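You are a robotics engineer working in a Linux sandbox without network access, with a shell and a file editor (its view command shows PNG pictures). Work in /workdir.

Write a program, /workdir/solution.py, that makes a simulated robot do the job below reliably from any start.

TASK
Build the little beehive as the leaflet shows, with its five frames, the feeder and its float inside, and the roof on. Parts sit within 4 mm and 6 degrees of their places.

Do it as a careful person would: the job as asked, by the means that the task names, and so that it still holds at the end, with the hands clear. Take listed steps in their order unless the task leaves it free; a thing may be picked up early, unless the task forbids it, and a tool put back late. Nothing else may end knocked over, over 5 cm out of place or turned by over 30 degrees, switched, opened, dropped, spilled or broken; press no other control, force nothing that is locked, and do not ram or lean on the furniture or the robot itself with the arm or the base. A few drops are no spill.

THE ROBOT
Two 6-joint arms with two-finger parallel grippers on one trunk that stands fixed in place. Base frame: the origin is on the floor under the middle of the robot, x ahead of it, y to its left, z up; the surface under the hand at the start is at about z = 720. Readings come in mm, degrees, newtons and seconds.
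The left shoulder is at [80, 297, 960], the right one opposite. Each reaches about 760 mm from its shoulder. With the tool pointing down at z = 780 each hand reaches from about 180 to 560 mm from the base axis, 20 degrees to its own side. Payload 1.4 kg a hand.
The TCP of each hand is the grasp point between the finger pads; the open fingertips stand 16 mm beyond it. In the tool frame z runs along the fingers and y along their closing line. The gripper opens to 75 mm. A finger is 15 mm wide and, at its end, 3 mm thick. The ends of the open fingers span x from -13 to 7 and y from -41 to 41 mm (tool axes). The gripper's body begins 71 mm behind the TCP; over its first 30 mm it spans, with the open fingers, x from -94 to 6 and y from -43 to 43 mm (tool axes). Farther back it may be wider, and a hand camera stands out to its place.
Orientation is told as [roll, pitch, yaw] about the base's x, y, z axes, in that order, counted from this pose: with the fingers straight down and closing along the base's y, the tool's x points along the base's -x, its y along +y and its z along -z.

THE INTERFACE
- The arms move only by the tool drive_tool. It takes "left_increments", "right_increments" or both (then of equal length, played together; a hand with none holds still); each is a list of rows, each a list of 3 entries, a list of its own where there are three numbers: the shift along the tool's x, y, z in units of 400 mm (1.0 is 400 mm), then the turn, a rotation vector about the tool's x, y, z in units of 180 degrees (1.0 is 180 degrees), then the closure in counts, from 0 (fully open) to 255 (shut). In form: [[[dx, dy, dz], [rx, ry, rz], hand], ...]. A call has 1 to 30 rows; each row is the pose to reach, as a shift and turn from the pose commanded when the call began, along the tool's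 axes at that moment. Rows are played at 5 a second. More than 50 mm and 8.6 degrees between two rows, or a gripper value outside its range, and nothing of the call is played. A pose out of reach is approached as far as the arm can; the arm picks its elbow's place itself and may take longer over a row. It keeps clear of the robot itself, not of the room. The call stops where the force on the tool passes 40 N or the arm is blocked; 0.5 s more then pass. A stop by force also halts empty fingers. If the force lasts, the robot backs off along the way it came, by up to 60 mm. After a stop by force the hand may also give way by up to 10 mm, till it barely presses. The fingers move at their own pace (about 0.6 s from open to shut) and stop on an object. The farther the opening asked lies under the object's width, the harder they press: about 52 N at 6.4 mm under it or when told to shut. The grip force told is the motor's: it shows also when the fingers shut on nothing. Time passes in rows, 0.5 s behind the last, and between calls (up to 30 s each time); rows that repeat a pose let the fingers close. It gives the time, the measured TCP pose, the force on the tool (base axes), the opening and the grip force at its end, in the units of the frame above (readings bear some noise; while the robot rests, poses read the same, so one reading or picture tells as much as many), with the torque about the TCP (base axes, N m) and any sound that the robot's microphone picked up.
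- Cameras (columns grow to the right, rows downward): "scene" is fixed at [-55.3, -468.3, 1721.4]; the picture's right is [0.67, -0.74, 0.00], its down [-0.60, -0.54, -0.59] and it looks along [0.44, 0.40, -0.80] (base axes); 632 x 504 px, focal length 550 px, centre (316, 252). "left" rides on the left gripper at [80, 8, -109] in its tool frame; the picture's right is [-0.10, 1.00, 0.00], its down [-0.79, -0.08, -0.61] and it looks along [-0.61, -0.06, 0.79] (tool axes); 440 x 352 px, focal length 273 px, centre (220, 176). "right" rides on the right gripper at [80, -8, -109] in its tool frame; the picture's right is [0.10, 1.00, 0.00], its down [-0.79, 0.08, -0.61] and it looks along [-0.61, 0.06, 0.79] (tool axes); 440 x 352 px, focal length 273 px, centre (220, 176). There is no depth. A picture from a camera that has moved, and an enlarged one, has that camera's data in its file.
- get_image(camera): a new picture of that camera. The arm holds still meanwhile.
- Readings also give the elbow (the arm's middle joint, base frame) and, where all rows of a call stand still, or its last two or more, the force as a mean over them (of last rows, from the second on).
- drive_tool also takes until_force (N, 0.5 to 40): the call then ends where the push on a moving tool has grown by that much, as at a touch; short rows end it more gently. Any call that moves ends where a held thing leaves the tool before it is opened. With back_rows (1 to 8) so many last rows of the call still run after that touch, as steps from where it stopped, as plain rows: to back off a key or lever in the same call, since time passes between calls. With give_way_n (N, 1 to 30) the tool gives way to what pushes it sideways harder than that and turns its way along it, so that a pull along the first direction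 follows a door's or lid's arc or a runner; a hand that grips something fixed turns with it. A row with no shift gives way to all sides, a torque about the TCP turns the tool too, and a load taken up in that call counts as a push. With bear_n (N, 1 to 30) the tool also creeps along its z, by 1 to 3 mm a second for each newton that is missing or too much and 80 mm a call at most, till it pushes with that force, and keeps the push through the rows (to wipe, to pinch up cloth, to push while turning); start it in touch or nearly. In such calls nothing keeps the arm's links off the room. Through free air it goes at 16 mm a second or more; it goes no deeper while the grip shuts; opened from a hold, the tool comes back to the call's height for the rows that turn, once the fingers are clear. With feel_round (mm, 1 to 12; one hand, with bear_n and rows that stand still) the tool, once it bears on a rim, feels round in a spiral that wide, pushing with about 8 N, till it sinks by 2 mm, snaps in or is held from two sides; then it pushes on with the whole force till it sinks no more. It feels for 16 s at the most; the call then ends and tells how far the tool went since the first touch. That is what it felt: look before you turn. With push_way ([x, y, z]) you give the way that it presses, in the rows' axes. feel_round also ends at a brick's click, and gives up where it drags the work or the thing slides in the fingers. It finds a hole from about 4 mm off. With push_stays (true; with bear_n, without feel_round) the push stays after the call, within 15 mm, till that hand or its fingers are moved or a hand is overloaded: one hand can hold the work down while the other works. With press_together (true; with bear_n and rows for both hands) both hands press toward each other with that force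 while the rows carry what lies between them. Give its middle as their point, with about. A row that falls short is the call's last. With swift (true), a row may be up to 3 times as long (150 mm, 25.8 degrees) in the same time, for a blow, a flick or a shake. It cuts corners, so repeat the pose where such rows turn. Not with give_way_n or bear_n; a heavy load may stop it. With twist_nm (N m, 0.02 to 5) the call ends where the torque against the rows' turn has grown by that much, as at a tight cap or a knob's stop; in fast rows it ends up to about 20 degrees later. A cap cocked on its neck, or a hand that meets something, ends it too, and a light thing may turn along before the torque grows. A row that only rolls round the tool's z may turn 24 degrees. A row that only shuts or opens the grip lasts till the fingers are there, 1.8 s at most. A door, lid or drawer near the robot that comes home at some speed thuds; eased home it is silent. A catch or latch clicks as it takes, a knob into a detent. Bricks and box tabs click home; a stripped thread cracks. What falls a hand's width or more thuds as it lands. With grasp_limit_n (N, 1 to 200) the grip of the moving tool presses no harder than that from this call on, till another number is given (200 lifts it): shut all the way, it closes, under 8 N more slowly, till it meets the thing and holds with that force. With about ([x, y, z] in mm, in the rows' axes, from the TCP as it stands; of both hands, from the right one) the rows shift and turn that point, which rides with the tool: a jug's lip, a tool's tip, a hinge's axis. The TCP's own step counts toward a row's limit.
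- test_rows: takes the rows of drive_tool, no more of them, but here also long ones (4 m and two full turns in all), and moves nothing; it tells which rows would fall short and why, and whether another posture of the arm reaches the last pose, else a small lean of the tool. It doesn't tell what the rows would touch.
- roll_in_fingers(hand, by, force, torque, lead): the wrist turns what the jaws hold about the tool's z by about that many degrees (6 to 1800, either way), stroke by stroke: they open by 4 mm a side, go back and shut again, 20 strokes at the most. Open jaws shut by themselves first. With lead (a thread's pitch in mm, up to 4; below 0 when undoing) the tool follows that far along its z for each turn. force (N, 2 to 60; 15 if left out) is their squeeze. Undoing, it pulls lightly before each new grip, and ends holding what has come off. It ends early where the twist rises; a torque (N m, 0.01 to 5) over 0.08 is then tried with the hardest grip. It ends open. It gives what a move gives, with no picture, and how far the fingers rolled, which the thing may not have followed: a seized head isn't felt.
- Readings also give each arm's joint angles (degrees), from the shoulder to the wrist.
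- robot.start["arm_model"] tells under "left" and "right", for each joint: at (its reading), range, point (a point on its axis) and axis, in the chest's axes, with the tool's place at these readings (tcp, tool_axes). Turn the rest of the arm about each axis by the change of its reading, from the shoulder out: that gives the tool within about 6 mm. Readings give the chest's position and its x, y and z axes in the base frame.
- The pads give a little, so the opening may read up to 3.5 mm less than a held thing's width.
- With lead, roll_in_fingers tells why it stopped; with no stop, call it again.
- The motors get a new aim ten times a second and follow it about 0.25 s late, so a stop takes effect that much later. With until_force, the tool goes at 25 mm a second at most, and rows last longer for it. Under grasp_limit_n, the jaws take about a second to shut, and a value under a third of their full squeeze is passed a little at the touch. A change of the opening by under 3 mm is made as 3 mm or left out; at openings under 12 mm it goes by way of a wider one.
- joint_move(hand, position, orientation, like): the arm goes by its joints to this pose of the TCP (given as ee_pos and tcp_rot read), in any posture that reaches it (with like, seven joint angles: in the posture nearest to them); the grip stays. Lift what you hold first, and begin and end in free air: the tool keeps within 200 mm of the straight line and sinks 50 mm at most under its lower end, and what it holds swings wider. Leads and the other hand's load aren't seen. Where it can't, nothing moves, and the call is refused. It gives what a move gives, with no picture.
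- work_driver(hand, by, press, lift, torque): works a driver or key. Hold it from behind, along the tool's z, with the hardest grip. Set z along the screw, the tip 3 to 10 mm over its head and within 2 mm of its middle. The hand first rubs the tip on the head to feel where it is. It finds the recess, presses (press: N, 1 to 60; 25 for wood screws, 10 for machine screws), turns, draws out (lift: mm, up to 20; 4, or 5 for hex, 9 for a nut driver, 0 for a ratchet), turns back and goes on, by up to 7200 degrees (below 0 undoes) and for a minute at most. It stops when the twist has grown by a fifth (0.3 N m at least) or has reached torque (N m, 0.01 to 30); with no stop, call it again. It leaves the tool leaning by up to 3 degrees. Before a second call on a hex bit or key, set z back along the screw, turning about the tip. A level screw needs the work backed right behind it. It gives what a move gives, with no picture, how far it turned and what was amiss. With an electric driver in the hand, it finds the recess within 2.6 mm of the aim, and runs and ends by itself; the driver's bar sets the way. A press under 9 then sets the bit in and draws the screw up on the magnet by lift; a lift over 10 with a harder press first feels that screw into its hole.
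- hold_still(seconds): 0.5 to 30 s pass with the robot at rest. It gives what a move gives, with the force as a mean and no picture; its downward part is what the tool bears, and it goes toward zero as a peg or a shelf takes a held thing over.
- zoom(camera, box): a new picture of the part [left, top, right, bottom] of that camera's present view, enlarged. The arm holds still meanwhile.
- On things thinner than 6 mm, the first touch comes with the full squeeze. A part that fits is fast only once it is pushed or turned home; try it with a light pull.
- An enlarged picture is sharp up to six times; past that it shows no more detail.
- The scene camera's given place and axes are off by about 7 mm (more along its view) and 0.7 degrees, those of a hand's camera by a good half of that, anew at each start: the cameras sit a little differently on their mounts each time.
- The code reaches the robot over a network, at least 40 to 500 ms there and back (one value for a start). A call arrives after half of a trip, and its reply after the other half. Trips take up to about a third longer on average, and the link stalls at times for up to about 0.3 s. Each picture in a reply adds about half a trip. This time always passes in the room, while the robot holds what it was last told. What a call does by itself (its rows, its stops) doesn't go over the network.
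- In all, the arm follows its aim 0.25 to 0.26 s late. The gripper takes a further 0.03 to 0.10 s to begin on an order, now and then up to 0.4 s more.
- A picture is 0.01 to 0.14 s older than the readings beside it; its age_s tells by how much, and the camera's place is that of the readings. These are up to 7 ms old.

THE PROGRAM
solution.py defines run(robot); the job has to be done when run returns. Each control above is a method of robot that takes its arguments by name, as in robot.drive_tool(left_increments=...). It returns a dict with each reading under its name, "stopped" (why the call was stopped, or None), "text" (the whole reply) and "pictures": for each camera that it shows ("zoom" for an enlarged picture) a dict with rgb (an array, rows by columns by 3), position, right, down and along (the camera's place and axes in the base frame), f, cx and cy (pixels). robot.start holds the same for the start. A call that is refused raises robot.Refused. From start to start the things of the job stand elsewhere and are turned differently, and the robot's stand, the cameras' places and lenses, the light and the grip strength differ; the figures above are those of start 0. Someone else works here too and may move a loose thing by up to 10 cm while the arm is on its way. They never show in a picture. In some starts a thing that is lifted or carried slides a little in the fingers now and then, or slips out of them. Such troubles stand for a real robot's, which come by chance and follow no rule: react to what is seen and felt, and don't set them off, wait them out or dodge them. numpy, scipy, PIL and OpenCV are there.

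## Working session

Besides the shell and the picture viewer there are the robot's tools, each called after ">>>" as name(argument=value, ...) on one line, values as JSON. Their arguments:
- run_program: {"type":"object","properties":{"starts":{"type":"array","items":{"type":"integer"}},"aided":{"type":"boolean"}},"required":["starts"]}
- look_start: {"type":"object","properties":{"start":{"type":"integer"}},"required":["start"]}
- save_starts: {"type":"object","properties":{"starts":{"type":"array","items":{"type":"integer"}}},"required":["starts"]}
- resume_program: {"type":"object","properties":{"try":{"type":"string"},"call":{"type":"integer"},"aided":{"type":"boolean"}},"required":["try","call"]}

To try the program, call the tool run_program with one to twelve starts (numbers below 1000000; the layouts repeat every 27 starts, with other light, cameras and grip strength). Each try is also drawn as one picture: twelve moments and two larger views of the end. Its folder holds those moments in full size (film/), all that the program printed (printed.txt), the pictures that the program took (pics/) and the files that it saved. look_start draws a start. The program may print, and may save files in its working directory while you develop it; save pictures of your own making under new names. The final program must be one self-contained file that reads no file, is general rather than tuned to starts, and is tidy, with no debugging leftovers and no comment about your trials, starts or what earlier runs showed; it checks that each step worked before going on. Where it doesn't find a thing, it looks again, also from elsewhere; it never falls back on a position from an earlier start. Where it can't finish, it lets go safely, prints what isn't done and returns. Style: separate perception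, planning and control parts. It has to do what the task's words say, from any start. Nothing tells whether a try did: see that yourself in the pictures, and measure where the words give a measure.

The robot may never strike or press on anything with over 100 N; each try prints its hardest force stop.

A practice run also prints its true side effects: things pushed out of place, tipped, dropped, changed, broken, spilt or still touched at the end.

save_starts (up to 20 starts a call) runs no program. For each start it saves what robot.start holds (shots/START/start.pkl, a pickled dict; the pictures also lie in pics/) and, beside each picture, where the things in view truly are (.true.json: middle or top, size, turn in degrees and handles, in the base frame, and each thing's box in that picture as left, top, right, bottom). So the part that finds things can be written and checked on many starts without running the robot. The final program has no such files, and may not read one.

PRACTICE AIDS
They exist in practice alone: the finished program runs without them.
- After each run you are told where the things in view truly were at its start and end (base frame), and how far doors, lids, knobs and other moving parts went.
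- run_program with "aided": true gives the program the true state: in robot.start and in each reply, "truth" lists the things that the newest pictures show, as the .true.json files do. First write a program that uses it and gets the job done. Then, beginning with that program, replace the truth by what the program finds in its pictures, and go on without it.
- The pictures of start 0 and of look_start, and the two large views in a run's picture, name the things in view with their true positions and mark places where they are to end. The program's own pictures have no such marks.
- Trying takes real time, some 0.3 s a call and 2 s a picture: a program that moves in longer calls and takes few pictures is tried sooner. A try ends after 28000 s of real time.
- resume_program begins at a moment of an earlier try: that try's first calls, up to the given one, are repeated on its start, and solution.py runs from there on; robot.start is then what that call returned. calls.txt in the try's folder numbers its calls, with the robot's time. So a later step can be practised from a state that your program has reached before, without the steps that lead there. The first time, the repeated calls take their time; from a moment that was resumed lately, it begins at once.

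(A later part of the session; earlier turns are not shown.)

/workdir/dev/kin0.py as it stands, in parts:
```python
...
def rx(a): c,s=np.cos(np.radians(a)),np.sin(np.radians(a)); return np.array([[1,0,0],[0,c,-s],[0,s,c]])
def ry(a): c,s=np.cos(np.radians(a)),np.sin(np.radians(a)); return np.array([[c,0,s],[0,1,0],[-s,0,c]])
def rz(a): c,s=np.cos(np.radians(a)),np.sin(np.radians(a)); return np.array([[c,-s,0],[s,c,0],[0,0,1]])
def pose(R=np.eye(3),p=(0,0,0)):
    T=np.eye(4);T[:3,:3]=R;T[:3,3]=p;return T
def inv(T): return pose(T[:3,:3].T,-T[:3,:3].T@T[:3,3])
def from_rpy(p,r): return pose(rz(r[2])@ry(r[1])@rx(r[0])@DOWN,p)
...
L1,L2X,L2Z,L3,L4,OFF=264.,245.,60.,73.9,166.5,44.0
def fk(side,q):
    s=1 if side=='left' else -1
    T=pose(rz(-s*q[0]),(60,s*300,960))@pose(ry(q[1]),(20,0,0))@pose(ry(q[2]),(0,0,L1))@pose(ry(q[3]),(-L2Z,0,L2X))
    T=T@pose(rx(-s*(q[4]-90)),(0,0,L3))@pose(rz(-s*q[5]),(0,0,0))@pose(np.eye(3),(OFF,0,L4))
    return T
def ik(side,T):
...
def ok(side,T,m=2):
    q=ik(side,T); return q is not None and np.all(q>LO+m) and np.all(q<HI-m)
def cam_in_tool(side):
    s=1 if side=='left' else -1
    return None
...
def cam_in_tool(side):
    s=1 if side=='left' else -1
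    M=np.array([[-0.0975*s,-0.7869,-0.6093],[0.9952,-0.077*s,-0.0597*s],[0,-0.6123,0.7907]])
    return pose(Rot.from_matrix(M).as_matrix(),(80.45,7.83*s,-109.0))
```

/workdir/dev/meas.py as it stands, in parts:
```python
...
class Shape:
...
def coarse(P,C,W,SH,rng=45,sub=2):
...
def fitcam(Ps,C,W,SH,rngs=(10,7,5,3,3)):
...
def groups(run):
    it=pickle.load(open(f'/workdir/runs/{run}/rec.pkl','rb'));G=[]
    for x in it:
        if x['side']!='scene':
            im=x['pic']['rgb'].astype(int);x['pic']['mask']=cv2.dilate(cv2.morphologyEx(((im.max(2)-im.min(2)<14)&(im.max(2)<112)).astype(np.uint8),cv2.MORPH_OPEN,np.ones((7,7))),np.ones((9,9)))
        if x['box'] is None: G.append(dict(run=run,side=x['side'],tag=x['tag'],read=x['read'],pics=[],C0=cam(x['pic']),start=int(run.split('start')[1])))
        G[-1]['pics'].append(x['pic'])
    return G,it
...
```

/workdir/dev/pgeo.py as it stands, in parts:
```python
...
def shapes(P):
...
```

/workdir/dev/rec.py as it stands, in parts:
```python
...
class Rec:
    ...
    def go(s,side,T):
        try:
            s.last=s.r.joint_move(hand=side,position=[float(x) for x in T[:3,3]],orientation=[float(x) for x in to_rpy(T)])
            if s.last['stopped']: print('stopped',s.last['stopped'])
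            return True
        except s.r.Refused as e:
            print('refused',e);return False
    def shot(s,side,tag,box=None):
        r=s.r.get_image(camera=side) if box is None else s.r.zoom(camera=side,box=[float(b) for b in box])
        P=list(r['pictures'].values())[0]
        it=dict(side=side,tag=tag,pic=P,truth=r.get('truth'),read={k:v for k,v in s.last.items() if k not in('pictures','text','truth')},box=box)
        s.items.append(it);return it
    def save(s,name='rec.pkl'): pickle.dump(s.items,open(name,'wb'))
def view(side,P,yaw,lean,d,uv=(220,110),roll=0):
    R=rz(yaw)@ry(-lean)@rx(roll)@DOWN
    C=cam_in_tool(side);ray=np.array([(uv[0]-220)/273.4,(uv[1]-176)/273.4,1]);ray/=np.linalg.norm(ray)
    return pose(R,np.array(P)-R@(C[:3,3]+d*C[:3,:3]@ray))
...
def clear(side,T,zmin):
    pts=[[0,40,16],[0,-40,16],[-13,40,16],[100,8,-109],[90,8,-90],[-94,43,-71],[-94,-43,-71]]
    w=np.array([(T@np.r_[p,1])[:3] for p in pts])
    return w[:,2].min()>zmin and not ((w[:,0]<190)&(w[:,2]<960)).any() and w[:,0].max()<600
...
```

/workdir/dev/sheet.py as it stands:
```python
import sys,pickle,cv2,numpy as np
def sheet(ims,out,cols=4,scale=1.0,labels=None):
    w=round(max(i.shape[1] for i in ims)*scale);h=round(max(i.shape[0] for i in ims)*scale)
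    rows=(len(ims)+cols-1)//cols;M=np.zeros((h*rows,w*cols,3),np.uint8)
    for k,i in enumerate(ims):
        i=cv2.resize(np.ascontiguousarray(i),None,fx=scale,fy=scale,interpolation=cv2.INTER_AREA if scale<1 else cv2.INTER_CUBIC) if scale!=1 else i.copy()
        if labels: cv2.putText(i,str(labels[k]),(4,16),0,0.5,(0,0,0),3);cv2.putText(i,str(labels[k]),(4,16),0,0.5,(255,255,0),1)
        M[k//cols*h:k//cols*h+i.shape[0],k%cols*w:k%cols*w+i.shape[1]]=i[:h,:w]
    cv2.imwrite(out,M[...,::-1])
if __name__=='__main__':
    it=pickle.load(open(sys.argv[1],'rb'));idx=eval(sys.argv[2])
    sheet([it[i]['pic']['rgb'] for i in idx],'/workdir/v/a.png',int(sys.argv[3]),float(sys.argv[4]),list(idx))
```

View /workdir/v/a.png

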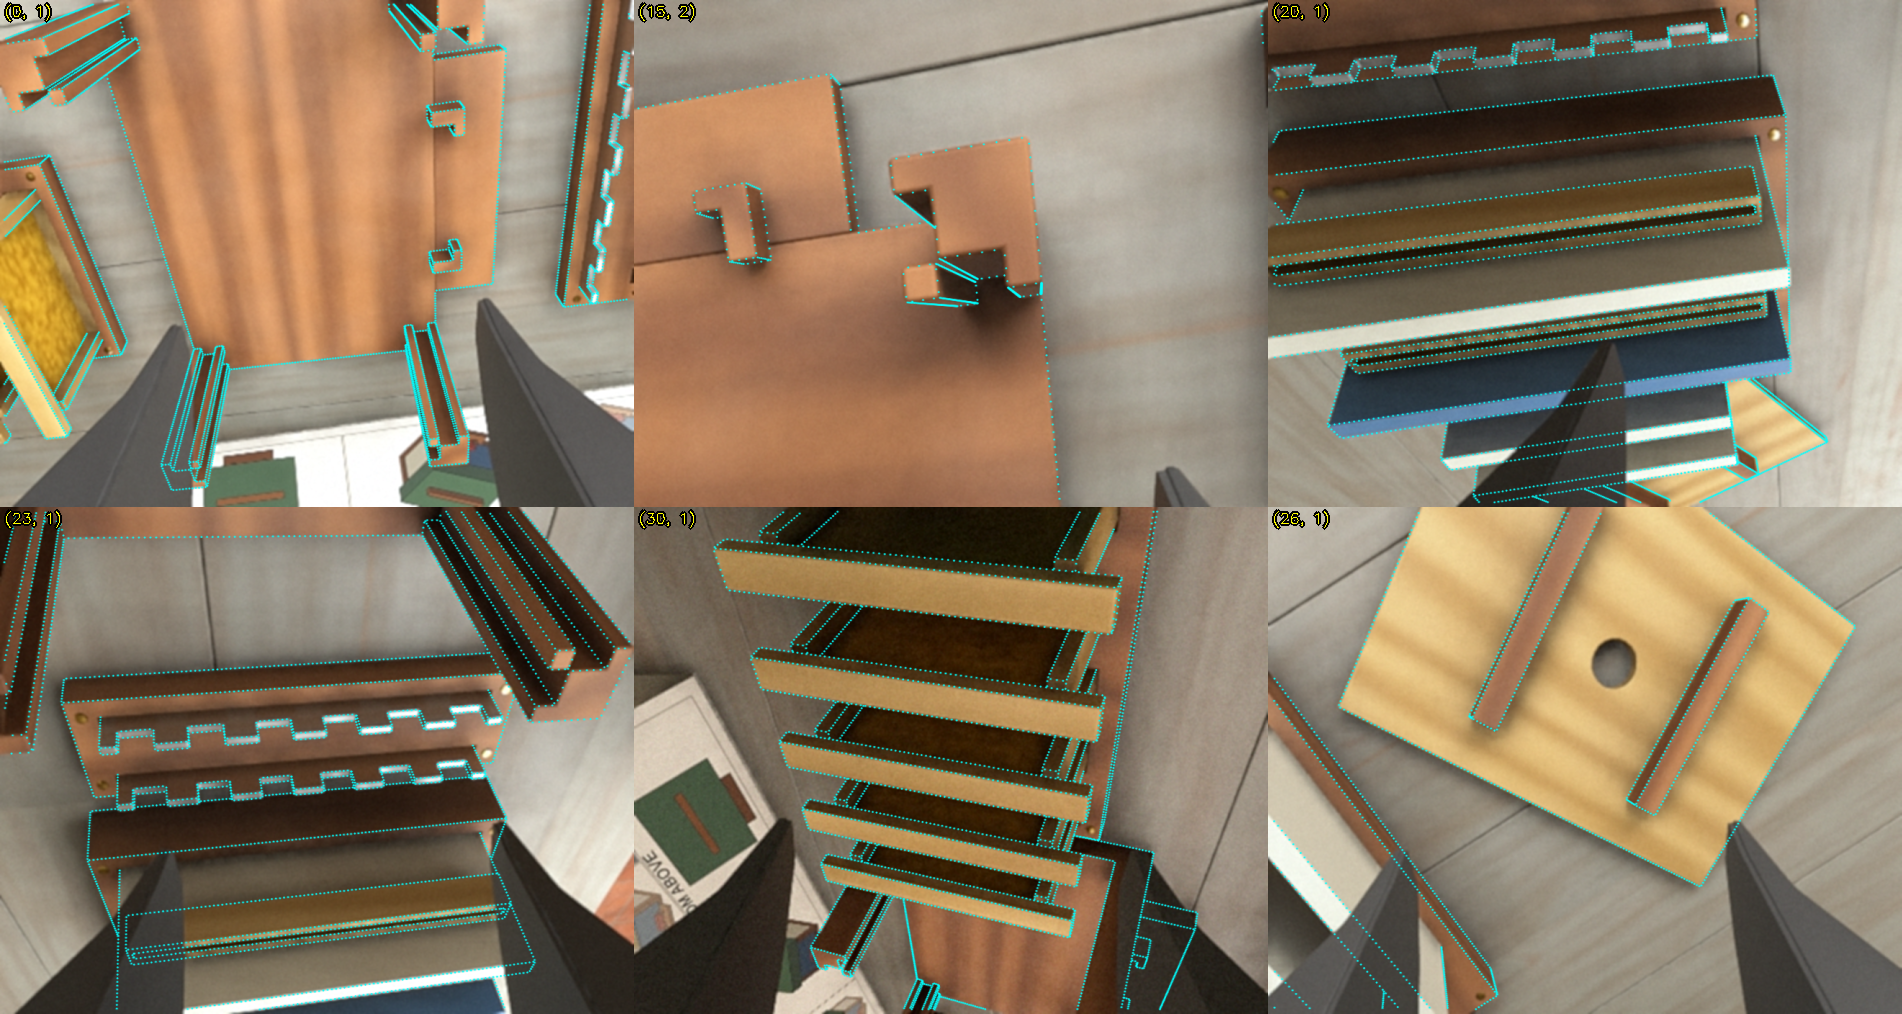

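```bash
cd /workdir/dev; cat > kfit.py <<'EOF'
import pickle,numpy as np
from kin0 import *
from scipy.optimize import least_squares
np.set_printoptions(precision=2,suppress=True,linewidth=170)
ALL,WW=pickle.load(open('groups.pkl','rb'))
def st(x): return pose(Rot.from_rotvec(x[3:],degrees=True).as_matrix(),x[:3])
def lg(T): return np.r_[T[:3,3],Rot.from_matrix(T[:3,:3]).as_rotvec(degrees=True)]
for start,side in ((6,'left'),(0,'left'),(6,'right'),(0,'right')):
    G=[g for i,g in enumerate(ALL) if g['start']==start and g['side']==side and i not in(33,35)]
    X=cam_in_tool(side);Q=[ik(side,g['C0']@inv(X)) for g in G]
    print(start,side)
    for g,q in zip(G,Q):
        Tr=g['C0']@inv(X);Tt=g['C']@inv(X)
        print(g['tag'][:5].ljust(5),q.round(0),'dq',ik(side,Tt)-q,'dp',Tt[:3,3]-Tr[:3,3],'dr',lg(Tt@inv(Tr))[3:])
    def res(x): return np.concatenate([lg(inv(fk(side,q+x[:6])@X@st(x[6:12]))@g['C'])*[1,1,1,5,5,5] for g,q in zip(G,Q)]+[x[6:9]/4,x[9:12]/.4,x[:6]/10])
    s=least_squares(res,np.zeros(12));print(s.x);print(res(s.x)[:len(G)*6].reshape(-1,6).std(0)/[1,1,1,5,5,5])
EOF
python3 kfit.py
```

```text
6 left
hive  [ 64.   3. 105.  80. 119. -52.] dq [-1.32  0.54 -0.68  1.69 -1.07 -2.72] dp [1.74 5.29 0.29] dr [ 1.89  2.55 -0.89]
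hive  [-19.  -1. 113.  66.  57.   3.] dq [-0.59  1.18 -1.86  2.59 -1.8  -1.9 ] dp [-0.07 -0.79  6.42] dr [-1.95  0.22 -1.02]
hive  [ 16. -12. 113.  67.  83. -93.] dq [-1.48  1.16 -1.48  2.18 -1.94 -2.75] dp [-0.67  1.22  0.57] dr [-0.97  1.8  -1.56]
hive  [ 6. 14. 77. 75. 80. 84.] dq [-0.49  1.77 -3.12  3.69 -1.61 -2.01] dp [-4.08 -0.49  3.51] dr [-0.92  2.07 -1.79]
post  [ 3. 39. 78. 84. 86. -1.] dq [-0.55  1.51 -3.39  3.26 -1.52 -1.85] dp [ 2.44 -0.17  6.88] dr [-2.04  1.34 -0.59]
post  [-24.  16. 113.  74.  73.  88.] dq [-0.21  1.83 -2.99  2.9  -2.26 -1.66] dp [ 6.38 -2.29  8.76] dr [-2.96 -0.02 -0.32]
holde [ -7.  -6. 137.  47.  66. 101.] dq [-0.57  1.72 -2.36  2.8  -1.83 -1.99] dp [ 1.18 -2.07  6.46] dr [-1.97  1.1  -1.25]
holde [ 38.   7. 114.  60.  85.   3.] dq [-1.45  0.87 -1.44  2.61 -1.05 -2.63] dp [0.47 6.18 3.8 ] dr [ 0.2   2.1  -1.14]
walls [ -10.   -4.  136.   23.  110. -111.] dq [-0.92  1.01 -1.51  2.09 -2.8  -2.04] dp [ 2.4  -1.98 -4.37] dr [-2.2   1.87 -1.96]
walls [-19.   0. 113.  67. 111.  75.] dq [ 0.02  1.16 -1.74  2.45 -2.55 -1.43] dp [-0.69 -8.1   2.4 ] dr [-3.21  1.39 -1.3 ]
walls [-50.  -5. 124.  36.  66.  34.] dq [ 0.1   0.93 -1.03  2.13 -2.05 -0.82] dp [ 0.73 -6.93  1.6 ] dr [-2.29 -0.11 -1.62]
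walls [-41.  16.  87.  68.  73. -87.] dq [-0.6   1.5  -2.23  2.67 -2.57 -1.56] dp [ 2.14 -3.07  0.89] dr [-2.71 -0.48 -1.22]
runne [  1.  23.  95.  72. 108. 101.] dq [-0.43  1.92 -3.28  3.25 -2.16 -1.53] dp [ 0.13 -4.17  3.38] dr [-2.34  2.38 -0.62]
runne [ 17.  -3. 128.  51. 126.  90.] dq [-0.42  1.64 -1.79  2.4  -1.76 -1.56] dp [-3.79 -2.08 -1.37] dr [-0.71  3.51 -0.94]
runne [-15.  39.  72.  78.  92.   1.] dq [-0.49  1.87 -3.78  3.56 -1.94 -1.67] dp [ 1.29 -1.04  5.17] dr [-2.56  1.06 -0.81]
crown [-37.  45.  53.  74. 112. -60.] dq [-0.27  2.69 -4.97  4.58 -2.71 -1.39] dp [ 2.24 -3.36 -3.28] dr [-3.71  0.68 -1.35]
crown [-55.  15. 104.  32.  85.  48.] dq [-0.02  1.09 -1.28  2.84 -2.33 -0.86] dp [ 1.17 -8.84 -2.96] dr [-3.05  0.12 -1.83]
crown [-63.  54.  41.  77.  84. -33.] dq [-0.27  2.56 -3.95  4.02 -2.71 -1.19] dp [ 2.18 -6.7  -3.35] dr [-3.36 -1.17 -1.2 ]
[-0.44  1.44 -1.84  2.4  -2.11 -1.62 -0.16  0.01 -1.87 -0.03  0.1   0.08]
[1.95 2.52 1.56 0.4  0.33 0.35]
0 left
hive  [12. 36. 60. 84. 90. 12.] dq [ 0.54 -0.52 -0.33  1.    0.04 -2.05] dp [-3.88 -1.08  5.2 ] dr [ 0.09  0.14 -2.59]
hive  [ 12.  39.  60.  81.  90. -28.] dq [ 0.01 -1.16  0.73  0.72 -0.27 -2.53] dp [-4.32  1.8   5.3 ] dr [-0.21  0.34 -2.54]
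hive  [12. 38. 62. 80. 90. 52.] dq [ 0.97  0.11 -1.28  1.3   0.24 -1.83] dp [-3.28 -4.66  4.78] dr [ 0.26  0.08 -2.8 ]
hive  [  8.   3. 110.  48.  86. -11.] dq [ 0.58 -1.18  0.34  1.21  0.07 -2.24] dp [-6.17 -0.41  3.64] dr [ 0.82  0.1  -2.67]
walls [-30.  14. 100.  46.  87.  -9.] dq [ 0.31 -1.41  1.07  0.74 -0.64 -2.22] dp [-5.42 -5.52  2.7 ] dr [-0.    0.3  -2.61]
runne [-12.  36.  72.  72.  90. -12.] dq [ 0.31 -1.28  0.98  0.4  -0.77 -2.39] dp [-4.05 -3.46  4.69] dr [-0.76 -0.09 -2.71]
block [-10.  18. 109.  63.  91. -10.] dq [ 0.3  -0.78 -0.52  1.44 -0.81 -2.32] dp [-1.08 -2.1   6.39] dr [-1.22 -0.04 -2.43]
cork  [ 40.  21. 104.  55.  90.  -0.] dq [ 0.6  -0.35 -0.6   1.5   0.35 -1.98] dp [-2.22  1.01  4.94] dr [ 0.63  0.2  -2.58]
[ 0.11  0.59 -0.79  0.91 -0.03 -2.46 -3.28 -0.63 -5.97 -0.51 -0.16 -0.03]
[0.54 0.82 0.75 0.22 0.26 0.22]
6 right
frame [ 60.  25.  91.  71. 115. -63.] dq [ 0.13 -0.32  1.86 -2.21 -0.97  0.74] dp [-3.32  0.75 -8.3 ] dr [ 1.29  0.27 -0.66]
frame [ 37.   0. 117.  40.  90. -47.] dq [ 0.19 -0.16  0.78 -1.25 -0.47  0.62] dp [-0.85  2.89 -2.29] dr [ 0.92 -0.09 -0.19]
frame [ 30.   9. 110.  48.  96.  49.] dq [-0.58 -0.01  0.64 -1.22 -0.44 -0.01] dp [ 2.62 -0.91 -2.27] dr [ 0.65 -0.29 -0.46]
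frame [ 47.  36.  66.  78. 105. -64.] dq [ 0.14 -0.72  2.34 -2.23 -1.02  0.72] dp [-3.19  2.29 -6.89] dr [ 1.28  0.2  -0.56]
roof  [-36.  -6. 107.  50.  68. -92.] dq [-1.2  -0.12 -0.8   0.42 -1.83 -0.03] dp [-0.39 -2.45  5.73] dr [ 0.95 -1.35 -0.26]
[-0.56  0.16  1.31 -2.03 -0.84  0.16  0.99  4.33 -1.5  -0.26 -0.15 -0.15]
[2.58 1.27 2.48 0.21 0.17 0.14]
0 right
frame [29. 21. 90. 49. 93.  8.] dq [-0.88 -1.1   0.64  0.55 -1.68  1.43] dp [-4.02 -2.39  3.79] dr [ 1.8   1.01 -1.66]
float [39. 47. 64. 77. 84. 38.] dq [-0.99 -1.01  1.12 -0.31 -1.22  1.53] dp [ 0.99 -2.45  3.66] dr [ 0.81  0.61 -2.66]
roof  [-10.  26.  78.  81.  99. -60.] dq [-0.93  1.26 -2.41  1.01 -2.24  1.45] dp [3.73 0.47 0.04] dr [ 2.01 -0.71 -2.56]
[-0.48  0.3   0.62 -0.58 -1.79  1.8  -4.14  3.27 -6.   -0.51 -0.17 -0.01]
[0.79 0.76 1.25 0.22 0.02 0.09]
```

```bash
cd /workdir; cat >> dev/rec.py <<'EOF'
def rows_to(Tc,Ts,grip=0):
    out=[]
    for T in Ts:
        D=inv(Tc)@T;out.append([[float(x) for x in D[:3,3]/400],[float(x) for x in Rot.from_matrix(D[:3,:3]).as_rotvec()/np.pi],grip])
    return out
EOF
cat > solution.py <<'EOF'
import sys; sys.path.insert(0,'/workdir/dev')
from rec import *
def run(robot):
    R=Rec(robot);rng=np.random.default_rng(1)
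    R.go('right',from_rpy((300,-450,980),(0,0,-20)))
    n=0
    while n<60:
        P=(rng.uniform(330,440),rng.uniform(0,560),780)
        T=view('left',P,rng.uniform(-150,150),rng.uniform(-25,45),rng.uniform(220,380),(220,rng.uniform(80,150)),rng.uniform(-25,25))
        if ok('left',T,4) and clear('left',T,880) and T[2,3]<1000 and R.go('left',T):
            R.last=robot.hold_still(seconds=0.5);R.shot('left','rand');n+=1
    T0=from_rpy((340,330,910),(0,-10,10));R.go('left',T0);Tc=T0
    def drive(Ts):
        nonlocal Tc
        R.last=robot.drive_tool(left_increments=rows_to(Tc,Ts));Tc=Ts[-1]
    for ax in range(6):
        for s in (1,-1):
            e=np.zeros(6);e[ax]=s
            T=pose(Rot.from_rotvec(e[3:]*7,degrees=True).as_matrix()@T0[:3,:3],T0[:3,3]+e[:3]*20)
            drive([T,T,T,T0,T0]);R.shot('left',f'from{ax}{s:+d}')
    for ax in (1,0,2):
        for d in (.5,1,1.5,2,3,4,3.5,3,2,1,0):
            drive([pose(p=np.eye(3)[ax]*d)@T0]*2);R.shot('left',f'step{ax} {d}')
    for d in (.3,.6,1,2,1.7,1.4,1,0):
        drive([pose(rz(d)@T0[:3,:3],T0[:3,3])]*2);R.shot('left',f'stepyaw {d}')
    for g in (0,60,120,170,220,255):
        R.last=robot.drive_tool(left_increments=rows_to(Tc,[Tc],g));R.shot('left',f'grip {g}')
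    R.save()
EOF
cat > dev/track.py <<'EOF'
import sys
from meas import *
pgeo.P.update(json.load(open('/workdir/dev/P.json')));SH={k:Shape(v) for k,v in pgeo.shapes({k:round(v,2) for k,v in pgeo.P.items()}).items()}
_,WW=pickle.load(open('/workdir/dev/groups.pkl','rb'))
def track(run):
    G,it=groups(run);W=WW[G[0]['start']]
    for g in G:
        C=coarse(g['pics'][0],g['C0'],W,SH,33,3)
        g['C'],g['a'],g['n']=fitcam(g['pics'],C,W,SH,(10,7,5,3,2.5));del g['pics']
    pickle.dump(G,open(f'/workdir/runs/{run}/track.pkl','wb'));return G
if __name__=='__main__':
    G=track(sys.argv[1]);print([round(g['a'],2) for g in G])
EOF
```

```text
(no output)
```

>>> run_program(starts=[6])

```text
start 6: the program ran to its end; ended at 353 s after 300 calls; force stops 0; side effects: none; picture: runs/008_start6/film.png
truly, at the start (base frame, mm): hive floor middle [373.0, 181.0, 785.0], turned -91.0 degrees; hive end wall middle [375.0, 580.0, 785.0], turned -90.0 degrees; hive end wall middle [375.0, 543.0, 785.0], turned -90.0 degrees; hive front wall middle [375.0, 500.0, 785.0], turned 0.0 degrees; hive back wall middle [375.0, 447.0, 785.0], turned 0.0 degrees; notched runner middle [375.0, 403.0, 743.0], turned 0.0 degrees; notched runner middle [375.0, 370.0, 743.0], turned 0.0 degrees; comb frame middle [405.0, 28.0, 774.0], turned -90.0 degrees; comb frame middle [405.0, -12.0, 774.0], turned -90.0 degrees; comb frame middle [405.0, -52.0, 774.0], turned -90.0 degrees; comb frame middle [405.0, -92.0, 774.0], turned -90.0 degrees; comb frame middle [405.0, -132.0, 774.0], turned -90.0 degrees; syrup feeder middle [405.0, -172.0, 774.0], turned -90.0 degrees; feeder float middle [211.0, -1.0, 726.0], turned 29.0 degrees; entrance block middle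 [187.0, 105.0, 735.0], turned 57.0 degrees; crown board middle [370.0, 747.0, 734.0], turned 31.0 degrees
truly, at the end (base frame, mm): hive floor middle [373.0, 181.0, 785.0], turned -91.0 degrees; hive end wall middle [375.0, 580.0, 785.0], turned -90.0 degrees; hive end wall middle [375.0, 543.0, 785.0], turned -90.0 degrees; hive front wall middle [375.0, 500.0, 785.0], turned 0.0 degrees; hive back wall middle [375.0, 447.0, 785.0], turned 0.0 degrees; notched runner middle [375.0, 403.0, 743.0], turned 0.0 degrees; notched runner middle [375.0, 370.0, 743.0], turned 0.0 degrees; comb frame middle [405.0, 28.0, 774.0], turned -90.0 degrees; comb frame middle [405.0, -12.0, 774.0], turned -90.0 degrees; comb frame middle [405.0, -52.0, 774.0], turned -90.0 degrees; comb frame middle [405.0, -92.0, 774.0], turned -90.0 degrees; comb frame middle [405.0, -132.0, 774.0], turned -90.0 degrees; syrup feeder middle [405.0, -172.0, 774.0], turned -90.0 degrees; feeder float middle [211.0, -1.0, 726.0], turned 29.0 degrees; entrance block middle [187.0, 105.0, 735.0], turned 57.0 degrees; crown board middle [370.0, 747.0, 734.0], turned 31.0 degrees
```

```bash
cd /workdir/dev; time python3 track.py 008_start6; cat > k2.py <<'EOF'
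import pickle,numpy as np
from kin0 import *
np.set_printoptions(precision=2,suppress=True,linewidth=170)
G=pickle.load(open('/workdir/runs/008_start6/track.pkl','rb'));X=cam_in_tool('left');T0=from_rpy((340,330,910),(0,-10,10))
for g in G[60:]:
    Tr=g['C0']@inv(X);Tt=g['C']@inv(X);q=ik('left',Tr)
    rv=lambda A,B:Rot.from_matrix(A[:3,:3]@B[:3,:3].T).as_rotvec(degrees=True)
    print(g['tag'].ljust(11),'rd',np.array(g['read']['left_ee_pos'])-T0[:3,3],Tr[:3,3]-T0[:3,3],rv(Tr,T0),'err',Tt[:3,3]-Tr[:3,3],rv(Tt,Tr))
EOF
python3 k2.py
```

```text
[np.float64(0.85), np.float64(0.8), np.float64(0.9), np.float64(0.86), np.float64(0.94), np.float64(0.89), np.float64(0.87), np.float64(0.82), np.float64(0.87), np.float64(0.88), np.float64(0.86), np.float64(0.91), np.float64(0.86), np.float64(0.85), np.float64(0.88), np.float64(0.78), np.float64(0.81), np.float64(0.94), np.float64(0.84), np.float64(0.85), np.float64(0.85), np.float64(0.82), np.float64(0.88), np.float64(0.83), np.float64(0.85), np.float64(0.88), np.float64(0.85), np.float64(0.94), np.float64(0.86), np.float64(0.89), np.float64(0.81), np.float64(0.92), np.float64(0.83), np.float64(0.81), np.float64(0.88), np.float64(0.81), np.float64(0.93), np.float64(0.89), np.float64(0.86), np.float64(0.84), np.float64(0.6), np.float64(0.86), np.float64(0.9), np.float64(0.83), np.float64(0.86), np.float64(0.85), np.float64(0.84), np.float64(0.84), np.float64(0.8), np.float64(0.89), np.float64(0.87), np.float64(0.84), np.float64(0.84), np.float64(0.91), np.float64(0.87), np.float64(0.87), np.float64(0.83), np.float64(0.79), np.float64(0.84), np.float64(0.81), np.float64(0.83), np.float64(0.84), np.float64(0.83), np.float64(0.84), np.float64(0.84), np.float64(0.84), np.float64(0.85), np.float64(0.84), np.float64(0.84), np.float64(0.83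), np.float64(0.84), np.float64(0.84), np.float64(0.85), np.float64(0.84), np.float64(0.85), np.float64(0.85), np.float64(0.83), np.float64(0.84), np.float64(0.84), np.float64(0.84), np.float64(0.84), np.float64(0.84), np.float64(0.83), np.float64(0.84), np.float64(0.84), np.float64(0.84), np.float64(0.84), np.float64(0.84), np.float64(0.86), np.float64(0.84), np.float64(0.85), np.float64(0.84), np.float64(0.84), np.float64(0.85), np.float64(0.85), np.float64(0.85), np.float64(0.84), np.float64(0.85), np.float64(0.84), np.float64(0.83), np.float64(0.84), np.float64(0.84), np.float64(0.84), np.float64(0.84), np.float64(0.83), np.float64(0.85), np.float64(0.84), np.float64(0.84), np.float64(0.84), np.float64(0.83), np.float64(0.84), np.float64(0.85), np.float64(0.85), np.float64(0.84), np.float64(0.84), np.float64(0.87), np.float64(0.85), np.float64(0.84), np.float64(0.84)]
from0+1     rd [-0.7 -1.   0.4] [-0.83 -0.74  0.09] [-0.26  0.47 -0.09] err [-1.62 -2.48  2.88] [-1.72  1.86 -1.62]
from0-1     rd [ 0.3 -0.2  1.2] [0.3  0.14 0.96] [-0.2   0.02 -0.1 ] err [-1.68 -1.41  2.87] [-1.71  1.83 -1.42]
from1+1     rd [-0.8  0.4 -0.6] [-0.68  0.96 -0.98] [-0.23  0.28 -0.35] err [-1.74 -1.33  2.97] [-1.76  1.84 -1.39]
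from1-1     rd [ 0.1  1.3 -0.4] [ 0.16  1.56 -0.78] [0.21 0.14 0.22] err [-1.79 -1.95  3.06] [-1.65  1.81 -1.55]
from2+1     rd [0.3 0.  0.2] [ 0.31  0.17 -0.09] [ 0.17  0.32 -0.03] err [-1.71 -0.84  3.12] [-1.61  1.83 -1.35]
from2-1     rd [ 1.3 -0.3 -3. ] [ 1.19  0.32 -3.61] [ 0.19  0.27 -0.07] err [-1.81 -1.01  2.91] [-1.65  1.88 -1.33]
from3+1     rd [ 1.  -0.1 -0.3] [ 1.32  0.08 -0.8 ] [ 0.09 -0.15  0.29] err [-1.88 -1.86  3.04] [-1.57  1.81 -1.53]
from3-1     rd [-0.3 -0.3 -0.2] [ 0.09 -0.07 -0.67] [-0.12 -0.01 -0.3 ] err [-2.05 -0.99  3.1 ] [-1.75  1.82 -1.36]
from4+1     rd [-0.5  0.3 -0.5] [ 0.    0.86 -1.13] [-0.04  0.32 -0.01] err [-1.9  -2.41  2.84] [-1.64  1.85 -1.6 ]
from4-1     rd [-0.2  0.1  0.5] [-0.08  0.37 -0.17] [-0.14 -0.19  0.04] err [-2.06 -1.09  3.16] [-1.77  1.77 -1.37]
from5+1     rd [-0.6  0.8  0.2] [-0.24  1.06  0.05] [0.12 0.06 0.43] err [-1.9  -1.    2.87] [-1.65  1.84 -1.35]
from5-1     rd [ 0.5 -0.7  0. ] [ 0.39 -0.2  -0.49] [-0.18  0.11 -0.26] err [-1.63 -2.57  3.17] [-1.74  1.82 -1.66]
step1 0.5   rd [ 0.5 -0.7  0. ] [ 0.49 -0.17 -0.48] [-0.17  0.1  -0.25] err [-1.67 -2.54  3.15] [-1.74  1.81 -1.67]
step1 1     rd [-0.4 -0.2 -0.1] [-0.21  0.12 -0.68] [-0.18  0.16 -0.19] err [-1.6  -2.54  3.06] [-1.75  1.83 -1.66]
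step1 1.5   rd [-0.4 -0.2 -0.1] [-0.22  0.14 -0.69] [-0.17  0.17 -0.18] err [-1.7  -2.45  3.06] [-1.77  1.82 -1.64]
step1 2     rd [-0.1  0.9  0.2] [ 0.51  0.94 -0.03] [-0.17  0.07 -0.01] err [-2.   -2.39  2.77] [-1.74  1.83 -1.65]
step1 3     rd [0.1 2.  0.1] [ 0.04  2.29 -0.36] [-0.18  0.09  0.21] err [-1.6  -2.5   3.05] [-1.71  1.78 -1.63]
step1 4     rd [-0.3  3.2  0.1] [ 0.04  3.48 -0.24] [-0.16  0.08  0.3 ] err [-1.63 -2.72  3.03] [-1.72  1.78 -1.6 ]
step1 3.5   rd [-0.8  3.6  0. ] [-0.54  3.95 -0.41] [-0.15  0.13  0.33] err [-1.58 -2.7   3.  ] [-1.76  1.81 -1.59]
step1 3     rd [0.4 2.3 0.4] [0.57 2.71 0.07] [-0.14  0.02  0.12] err [-2.08 -1.31  3.09] [-1.77  1.81 -1.38]
step1 2     rd [0.5 2.  0.4] [0.59 2.43 0.08] [-0.14  0.01  0.07] err [-2.05 -1.07  3.12] [-1.76  1.8  -1.35]
step1 1     rd [0.4 0.8 0.3] [0.68 0.99 0.04] [-0.16  0.04 -0.1 ] err [-1.97 -0.81  3.1 ] [-1.72  1.81 -1.33]
step1 0     rd [ 0.6 -0.3  0.3] [ 0.71 -0.16  0.15] [-0.17  0.03 -0.18] err [-2.07 -0.86  2.96] [-1.75  1.85 -1.31]
step0 0.5   rd [0.6 0.  0.2] [0.68 0.25 0.13] [-0.17  0.04 -0.12] err [-2.02 -1.31  2.97] [-1.74  1.82 -1.38]
step0 1     rd [ 1.1 -0.7  0.3] [ 1.24 -0.55  0.18] [-0.18  0.01 -0.17] err [-2.13 -0.88  3.09] [-1.74  1.84 -1.3 ]
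step0 1.5   rd [ 1.1 -0.8  0.5] [ 1.15 -0.39  0.2 ] [-0.17 -0.   -0.14] err [-1.94 -1.05  3.12] [-1.76  1.82 -1.35]
step0 2     rd [ 1.9 -0.8  0.5] [ 2.21 -0.49  0.16] [-0.17 -0.04 -0.14] err [-1.91 -0.91  3.1 ] [-1.71  1.78 -1.39]
step0 3     rd [ 2.  -0.8  0.6] [ 2.33 -0.48  0.19] [-0.17 -0.05 -0.14] err [-1.91 -0.93  3.1 ] [-1.7   1.76 -1.42]
step0 4     rd [ 3.9 -0.5  0.8] [ 4.11 -0.26  0.48] [-0.16 -0.1  -0.14] err [-1.86 -0.98  2.86] [-1.69  1.78 -1.41]
step0 3.5   rd [ 3.1 -0.3  0.1] [ 3.54 -0.12  0.  ] [-0.17 -0.   -0.1 ] err [-1.92 -1.24  2.81] [-1.7   1.81 -1.43]
step0 3     rd [ 2.7 -0.6 -0.1] [ 2.92 -0.17 -0.34] [-0.17  0.08 -0.14] err [-1.81 -1.27  2.71] [-1.69  1.79 -1.42]
step0 2     rd [ 2.7 -0.6 -0.1] [ 2.81 -0.26 -0.44] [-0.17  0.08 -0.13] err [-1.79 -1.18  2.86] [-1.72  1.81 -1.42]
step0 1     rd [ 1.7 -0.6 -0.4] [ 1.7  -0.42 -0.66] [-0.17  0.15 -0.16] err [-1.72 -1.18  2.75] [-1.73  1.86 -1.37]
step0 0     rd [-0.3 -0.3 -0.5] [-0.06 -0.04 -0.51] [-0.19  0.18 -0.04] err [-1.95 -1.84  2.72] [-1.71  1.84 -1.5 ]
step2 0.5   rd [-0.4 -0.3 -0.5] [-0.06 -0.03 -0.51] [-0.19  0.18 -0.04] err [-1.99 -1.79  2.7 ] [-1.72  1.85 -1.51]
step2 1     rd [ 0.7 -0.5  0.2] [ 0.67 -0.15 -0.07] [-0.17  0.04 -0.07] err [-1.83 -1.51  3.12] [-1.75  1.84 -1.44]
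step2 1.5   rd [ 0.4 -0.7  0.7] [ 0.57 -0.4   0.43] [-0.16 -0.02 -0.1 ] err [-1.83 -1.26  3.02] [-1.75  1.84 -1.41]
step2 2     rd [ 0.7 -1.   1.7] [ 0.92 -0.67  1.18] [-0.15 -0.04 -0.16] err [-2.12 -1.08  2.77] [-1.73  1.88 -1.35]
step2 3     rd [-0.1 -1.2  2.2] [ 0.16 -1.09  2.01] [-0.15  0.05 -0.17] err [-2.04 -0.78  2.74] [-1.74  1.85 -1.36]
step2 4     rd [ 0.7 -0.8  3.6] [ 0.98 -0.4   3.15] [-0.16 -0.03 -0.11] err [-2.19 -1.4   2.95] [-1.73  1.85 -1.42]
step2 3.5   rd [ 0.8 -0.8  3.7] [ 1.12 -0.4   3.29] [-0.15 -0.05 -0.11] err [-2.16 -1.44  2.86] [-1.7   1.83 -1.43]
step2 3     rd [ 0.5 -0.9  3.5] [ 0.84 -0.78  2.99] [-0.15  0.01 -0.16] err [-2.16 -1.1   3.  ] [-1.72  1.84 -1.37]
step2 2     rd [-0.5 -0.8  2.4] [-0.39 -0.42  2.17] [-0.18  0.19 -0.04] err [-1.87 -1.65  2.89] [-1.72  1.8  -1.47]
step2 1     rd [-0.5 -0.6  1.6] [-0.51 -0.59  1.25] [-0.16  0.21 -0.03] err [-1.88 -1.45  3.05] [-1.76  1.83 -1.46]
step2 0     rd [ 0.  -0.7  1.1] [ 0.07 -0.27  0.83] [-0.15  0.1  -0.03] err [-1.82 -1.72  3.17] [-1.73  1.81 -1.48]
stepyaw 0.3 rd [-0.1 -0.7  1. ] [ 0.05 -0.27  0.82] [-0.15  0.11 -0.03] err [-1.89 -1.73  3.13] [-1.73  1.82 -1.47]
stepyaw 0.6 rd [-0.3  0.   0.9] [0.01 0.14 0.39] [-0.21  0.18  0.15] err [-1.88 -2.16  3.35] [-1.69  1.8  -1.61]
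stepyaw 1   rd [-0.5 -0.1  0.6] [-0.29  0.23  0.09] [-0.3   0.23  0.81] err [-1.98 -2.17  3.25] [-1.72  1.82 -1.53]
stepyaw 2   rd [-0.6  0.1  0.6] [-0.43  0.42  0.13] [-0.03  0.23  1.48] err [-1.89 -1.83  2.93] [-1.74  1.81 -1.5 ]
stepyaw 1.7 rd [-0.6  0.1  0.6] [-0.44  0.43  0.11] [-0.03  0.24  1.49] err [-2.01 -1.82  3.03] [-1.78  1.85 -1.46]
stepyaw 1.4 rd [0.2 0.2 0.6] [0.42 0.53 0.57] [-0.07  0.2   1.47] err [-1.99 -1.88  2.74] [-1.71  1.85 -1.45]
stepyaw 1   rd [0.2 0.2 0.7] [0.18 0.32 0.27] [-0.05  0.2   1.21] err [-1.77 -1.46  2.98] [-1.69  1.83 -1.42]
stepyaw 0   rd [-0.4  0.3  0.2] [ 0.01  0.53 -0.41] [0.03 0.26 0.56] err [-1.82 -1.2   3.28] [-1.67  1.8  -1.4 ]
grip 0      rd [-0.4  0.3  0.1] [-0.11  0.52 -0.43] [0.03 0.27 0.55] err [-1.76 -1.2   3.26] [-1.68  1.81 -1.4 ]
grip 60     rd [-0.5  0.4  0.2] [-0.17  0.59 -0.31] [0.06 0.26 0.38] err [-1.71 -1.25  3.08] [-1.65  1.81 -1.4 ]
grip 120    rd [-0.5  0.5  0.2] [-0.06  0.71 -0.23] [0.09 0.28 0.19] err [-1.91 -1.26  2.99] [-1.65  1.77 -1.41]
grip 170    rd [-1.   0.9 -0.2] [-0.61  1.3  -0.54] [0.08 0.05 0.32] err [-1.92 -1.94  2.82] [-1.6   1.83 -1.53]
grip 220    rd [-0.5  0.3 -0.1] [-0.04  0.84 -0.41] [0.15 0.04 0.03] err [-1.93 -1.3   2.98] [-1.65  1.79 -1.4 ]
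grip 255    rd [-0.5  0.4  0. ] [-0.03  0.91 -0.29] [0.17 0.02 0.06] err [-1.87 -1.36  2.84] [-1.66  1.79 -1.42]
real	2m3.595s
user	2m1.219s
sys	0m2.316s
```

```bash
cd /workdir/dev; cat > k3.py <<'EOF'
import pickle,numpy as np
from kin0 import *
np.set_printoptions(precision=2,suppress=True,linewidth=170)
G=[g for g in pickle.load(open('/workdir/runs/008_start6/track.pkl','rb'))[:60] if g['a']>.75];X=cam_in_tool('left');side='left'
def frames(side,q):
    s=1 if side=='left' else -1
    F=[pose(rz(-s*q[0]),(60,s*300,960))]
    for D in (pose(ry(q[1]),(20,0,0)),pose(ry(q[2]),(0,0,L1)),pose(ry(q[3]),(-L2Z,0,L2X)),pose(rx(-s*(q[4]-90)),(0,0,L3)),pose(rz(-s*q[5])),pose(p=(OFF,0,L4))): F.append(F[-1]@D)
    return F
AX=[2,1,1,1,0,2]
def tw(F,k,p):
    a=F[:3,k%3]
    return np.r_[a,0,0,0] if k<3 else np.r_[np.cross(a,p-F[:3,3])*np.pi/180,a]
Y=[];B={};Wt=np.array([1,1,1,5,5,5.])
for g in G:
    Tr=g['C0']@inv(X);q=ik(side,Tr);F=frames(side,q);p=g['C0'][:3,3]
    Y.append(np.r_[g['C'][:3,3]-p,Rot.from_matrix(g['C'][:3,:3]@g['C0'][:3,:3].T).as_rotvec(degrees=True)]*Wt)
    add=lambda n,v:B.setdefault(n,[]).append(v*Wt)
    for k in range(6): add(f'mount{k}',tw(g['C0'],k,p));add(f'base{k}',tw(pose(p=(60,300,960)),k,p))
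    com=(F[6]@[-40,0,-110,1])[:3]
    for j in range(6):
        t=tw(F[j],3+AX[j],p);add(f'off{j}',t);a=np.radians(q[j]);add(f'gain{j}',t*a)
        for m in (1,2,3): add(f'sin{j}_{m}',t*np.sin(m*a));add(f'cos{j}_{m}',t*np.cos(m*a))
        for k in range(6):
            add(f'geo{j}_{k}',tw(F[j],k,p))
        for k in range(3):
            tau=np.cross(com-F[j][:3,3],[0,0,-1])@F[j][:3,k]/300;add(f'sag{j}_{k}',tw(F[j],3+k,p)*tau)
        tau=np.cross(com-F[j][:3,3],[0,0,-1])@F[j][:3,AX[j]];add(f'sgn{j}',t*np.tanh(tau/3))
    g['t1']=tw(F[0],5,p)*Wt;g['q']=q
Y=np.array(Y);B={k:np.array(v) for k,v in B.items()}
def projout(V): return np.array([v-g['t1']*(v@g['t1'])/(g['t1']@g['t1']+ (0.3/0.14)**2) for v,g in zip(V,G)])
Yp=projout(Y).ravel();Bp={k:projout(v).ravel() for k,v in B.items()}
def fit(keys):
    A=np.stack([Bp[k] for k in keys],1);x=np.linalg.solve(A.T@A+1e-2*np.eye(len(keys)),A.T@Yp);return x,(Yp-A@x)
keys=[f'off{j}' for j in range(6)]+[f'mount{k}' for k in range(6)]
print(fit(keys)[1].std())
for it in range(22):
    sc=sorted((fit(keys+[k])[1].std(),k) for k in B if k not in keys);keys.append(sc[0][1]);print([(round(a,3),b) for a,b in sc[:3]])
x,r=fit(keys);print({k:round(float(v),2) for k,v in zip(keys,x)});print(r.reshape(-1,6).std(0)/Wt)
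EOF
python3 k3.py | sed 's/np.float64//g'
```

```text
1.6810074581230694
[((1.23), 'base0'), ((1.478), 'base4'), ((1.499), 'geo0_0')]
[((0.807), 'base4'), ((1.163), 'sgn3'), ((1.179), 'sag3_1')]
[((0.694), 'sag5_1'), ((0.698), 'sag0_0'), ((0.702), 'cos4_3')]
[((0.58), 'base1'), ((0.629), 'sgn3'), ((0.64), 'sag5_0')]
[((0.51), 'sgn3'), ((0.511), 'sag5_0'), ((0.541), 'sag3_1')]
[((0.458), 'cos4_3'), ((0.462), 'sag0_0'), ((0.463), 'sgn4')]
[((0.439), 'sag0_1'), ((0.44), 'sag1_1'), ((0.442), 'gain1')]
[((0.423), 'sag3_1'), ((0.428), 'sag4_1'), ((0.431), 'sag5_0')]
[((0.415), 'cos1_1'), ((0.415), 'cos1_2'), ((0.416), 'cos1_3')]
[((0.409), 'base2'), ((0.409), 'geo0_2'), ((0.409), 'geo0_4')]
[((0.404), 'cos5_1'), ((0.405), 'base3'), ((0.405), 'sag3_2')]
[((0.4), 'base3'), ((0.401), 'geo2_3'), ((0.401), 'sin5_3')]
[((0.396), 'gain1'), ((0.396), 'geo4_1'), ((0.397), 'geo3_0')]
[((0.391), 'sin1_1'), ((0.392), 'sin1_2'), ((0.392), 'sin1_3')]
[((0.388), 'geo4_1'), ((0.388), 'geo2_0'), ((0.388), 'geo2_2')]
[((0.385), 'geo3_5'), ((0.385), 'sag3_2'), ((0.385), 'geo0_3')]
[((0.382), 'sag3_2'), ((0.382), 'sgn4'), ((0.382), 'geo2_0')]
[((0.379), 'sgn4'), ((0.379), 'sin5_3'), ((0.379), 'geo2_0')]
[((0.377), 'sin5_3'), ((0.377), 'geo2_0'), ((0.377), 'geo2_2')]
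[((0.375), 'geo2_0'), ((0.375), 'geo2_2'), ((0.376), 'sgn5')]
[((0.374), 'sgn5'), ((0.374), 'cos3_3'), ((0.374), 'cos5_2')]
[((0.373), 'cos3_3'), ((0.373), 'sag2_0'), ((0.373), 'cos5_2')]
{'off0': 0.39, 'off1': 0.23, 'off2': 0.23, 'off3': 1.73, 'off4': 2.09, 'off5': 1.29, 'mount0': 0.37, 'mount1': -0.18, 'mount2': -1.45, 'mount3': -0.01, 'mount4': -0.02, 'mount5': 0.49, 'base0': 7.45, 'base4': -1.14, 'sag5_1': 0.44, 'base1': 1.88, 'sgn3': 0.1, 'cos4_3': 0.21, 'sag0_1': 0.12, 'sag3_1': 1.81, 'cos1_1': 0.45, 'base2': -0.86, 'cos5_1': 0.08, 'base3': 0.05, 'gain1': 2.24, 'sin1_1': -2.06, 'geo4_1': 0.49, 'geo3_5': -0.1, 'sag3_2': 2.18, 'sgn4': 0.05, 'sin5_3': 0.04, 'geo2_0': -2.02, 'sgn5': 0.09, 'cos3_3': -0.07}
[0.56 0.22 0.33 0.06 0.08 0.06]
```

```bash
cd /workdir/dev; sed -i '/^for it in range(22)/,$d' k3.py; cat >> k3.py <<'EOF'
keys=[f'off{j}' for j in range(1,5)]+[f'mount{k}' for k in range(6)]+[f'base{k}' for k in range(6)]
def rep(keys):
    x,r=fit(keys);print(round(r.std(),3),r.reshape(-1,6).std(0)/Wt,{k:round(float(v),2) for k,v in zip(keys,x) if k[:3] not in('off','mou','bas')});return r
rep(keys);keys+=['sag1_1','sag2_1','sag3_1','sag4_0','sag5_2'];rep(keys);keys+=['sgn3','sgn4','sgn5'];rep(keys)
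for it in range(6):
    sc=sorted((fit(keys+[k])[1].std(),k) for k in B if k not in keys);keys.append(sc[0][1]);print([(round(float(a),3),b) for a,b in sc[:4]])
r=rep(keys[:24]).reshape(-1,6)
x,_=fit(keys[:24]);R=Y-np.einsum('kni,k->ni',np.array([B[k] for k in keys[:24]]),x)
J=np.array([np.stack([B[f'off{j}'][i] for j in range(6)],1) for i in range(len(G))])
D=np.array([np.linalg.solve(J[i].T@J[i]+np.eye(6)*2,J[i].T@R[i]) for i in range(len(G))]);print(D.std(0))
for j in range(6): print(j,np.sort(D[:,j])[::3])
EOF
python3 k3.py; python3 sheet.py /workdir/runs/008_start6/rec.pkl "[113,114,115,116,117,118]" 3 1.4
```

```text
1.6810074581230694
0.69 [0.6  0.38 0.54 0.19 0.2  0.07] {}
0.443 [0.58 0.27 0.38 0.07 0.12 0.07] {'sag1_1': 0.41, 'sag2_1': -0.38, 'sag3_1': 2.7, 'sag4_0': 3.83, 'sag5_2': 3.28}
0.41 [0.59 0.26 0.36 0.06 0.1  0.06] {'sag1_1': 0.37, 'sag2_1': -0.29, 'sag3_1': 1.56, 'sag4_0': 2.37, 'sag5_2': -0.05, 'sgn3': 0.12, 'sgn4': 0.09, 'sgn5': 0.08}
[(0.401, 'cos1_1'), (0.402, 'cos1_2'), (0.402, 'cos2_3'), (0.402, 'cos1_3')]
[(0.397, 'cos5_1'), (0.397, 'sag0_0'), (0.397, 'geo4_1'), (0.398, 'sag1_2')]
[(0.393, 'geo2_2'), (0.393, 'geo2_0'), (0.393, 'sin5_3'), (0.393, 'geo4_1')]
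[(0.39, 'sag1_2'), (0.39, 'sin5_3'), (0.39, 'geo4_1'), (0.39, 'sin1_3')]
[(0.387, 'sin1_3'), (0.387, 'geo4_1'), (0.387, 'sin5_3'), (0.388, 'geo3_5')]
[(0.384, 'sag3_0'), (0.384, 'sin5_3'), (0.384, 'sag0_0'), (0.384, 'geo4_1')]
0.41 [0.59 0.26 0.36 0.06 0.1  0.06] {'sag1_1': 0.37, 'sag2_1': -0.29, 'sag3_1': 1.56, 'sag4_0': 2.37, 'sag5_2': -0.05, 'sgn3': 0.12, 'sgn4': 0.09, 'sgn5': 0.08}
[0.1  0.13 0.15 0.13 0.06 0.11]
0 [-0.19 -0.12 -0.1  -0.1  -0.06 -0.05 -0.04 -0.03 -0.02 -0.01  0.    0.03  0.04  0.06  0.07  0.1   0.12  0.14  0.17  0.23]
1 [-0.68 -0.14 -0.08 -0.07 -0.05 -0.04 -0.02 -0.02 -0.01 -0.    0.    0.02  0.03  0.04  0.06  0.07  0.09  0.11  0.13  0.17]
2 [-0.34 -0.14 -0.1  -0.09 -0.08 -0.07 -0.07 -0.06 -0.05 -0.03 -0.02 -0.01  0.01  0.02  0.05  0.05  0.07  0.09  0.13  0.15]
3 [-0.81 -0.1  -0.08 -0.07 -0.06 -0.05 -0.04 -0.02 -0.01  0.    0.01  0.02  0.02  0.03  0.04  0.05  0.06  0.08  0.13  0.19]
4 [-0.12 -0.09 -0.07 -0.06 -0.06 -0.05 -0.04 -0.03 -0.02 -0.01 -0.    0.    0.01  0.02  0.03  0.04  0.06  0.07  0.08  0.11]
5 [-0.71 -0.09 -0.07 -0.04 -0.03 -0.02 -0.01 -0.01 -0.    0.    0.01  0.02  0.02  0.03  0.03  0.05  0.06  0.07  0.09  0.12]
```

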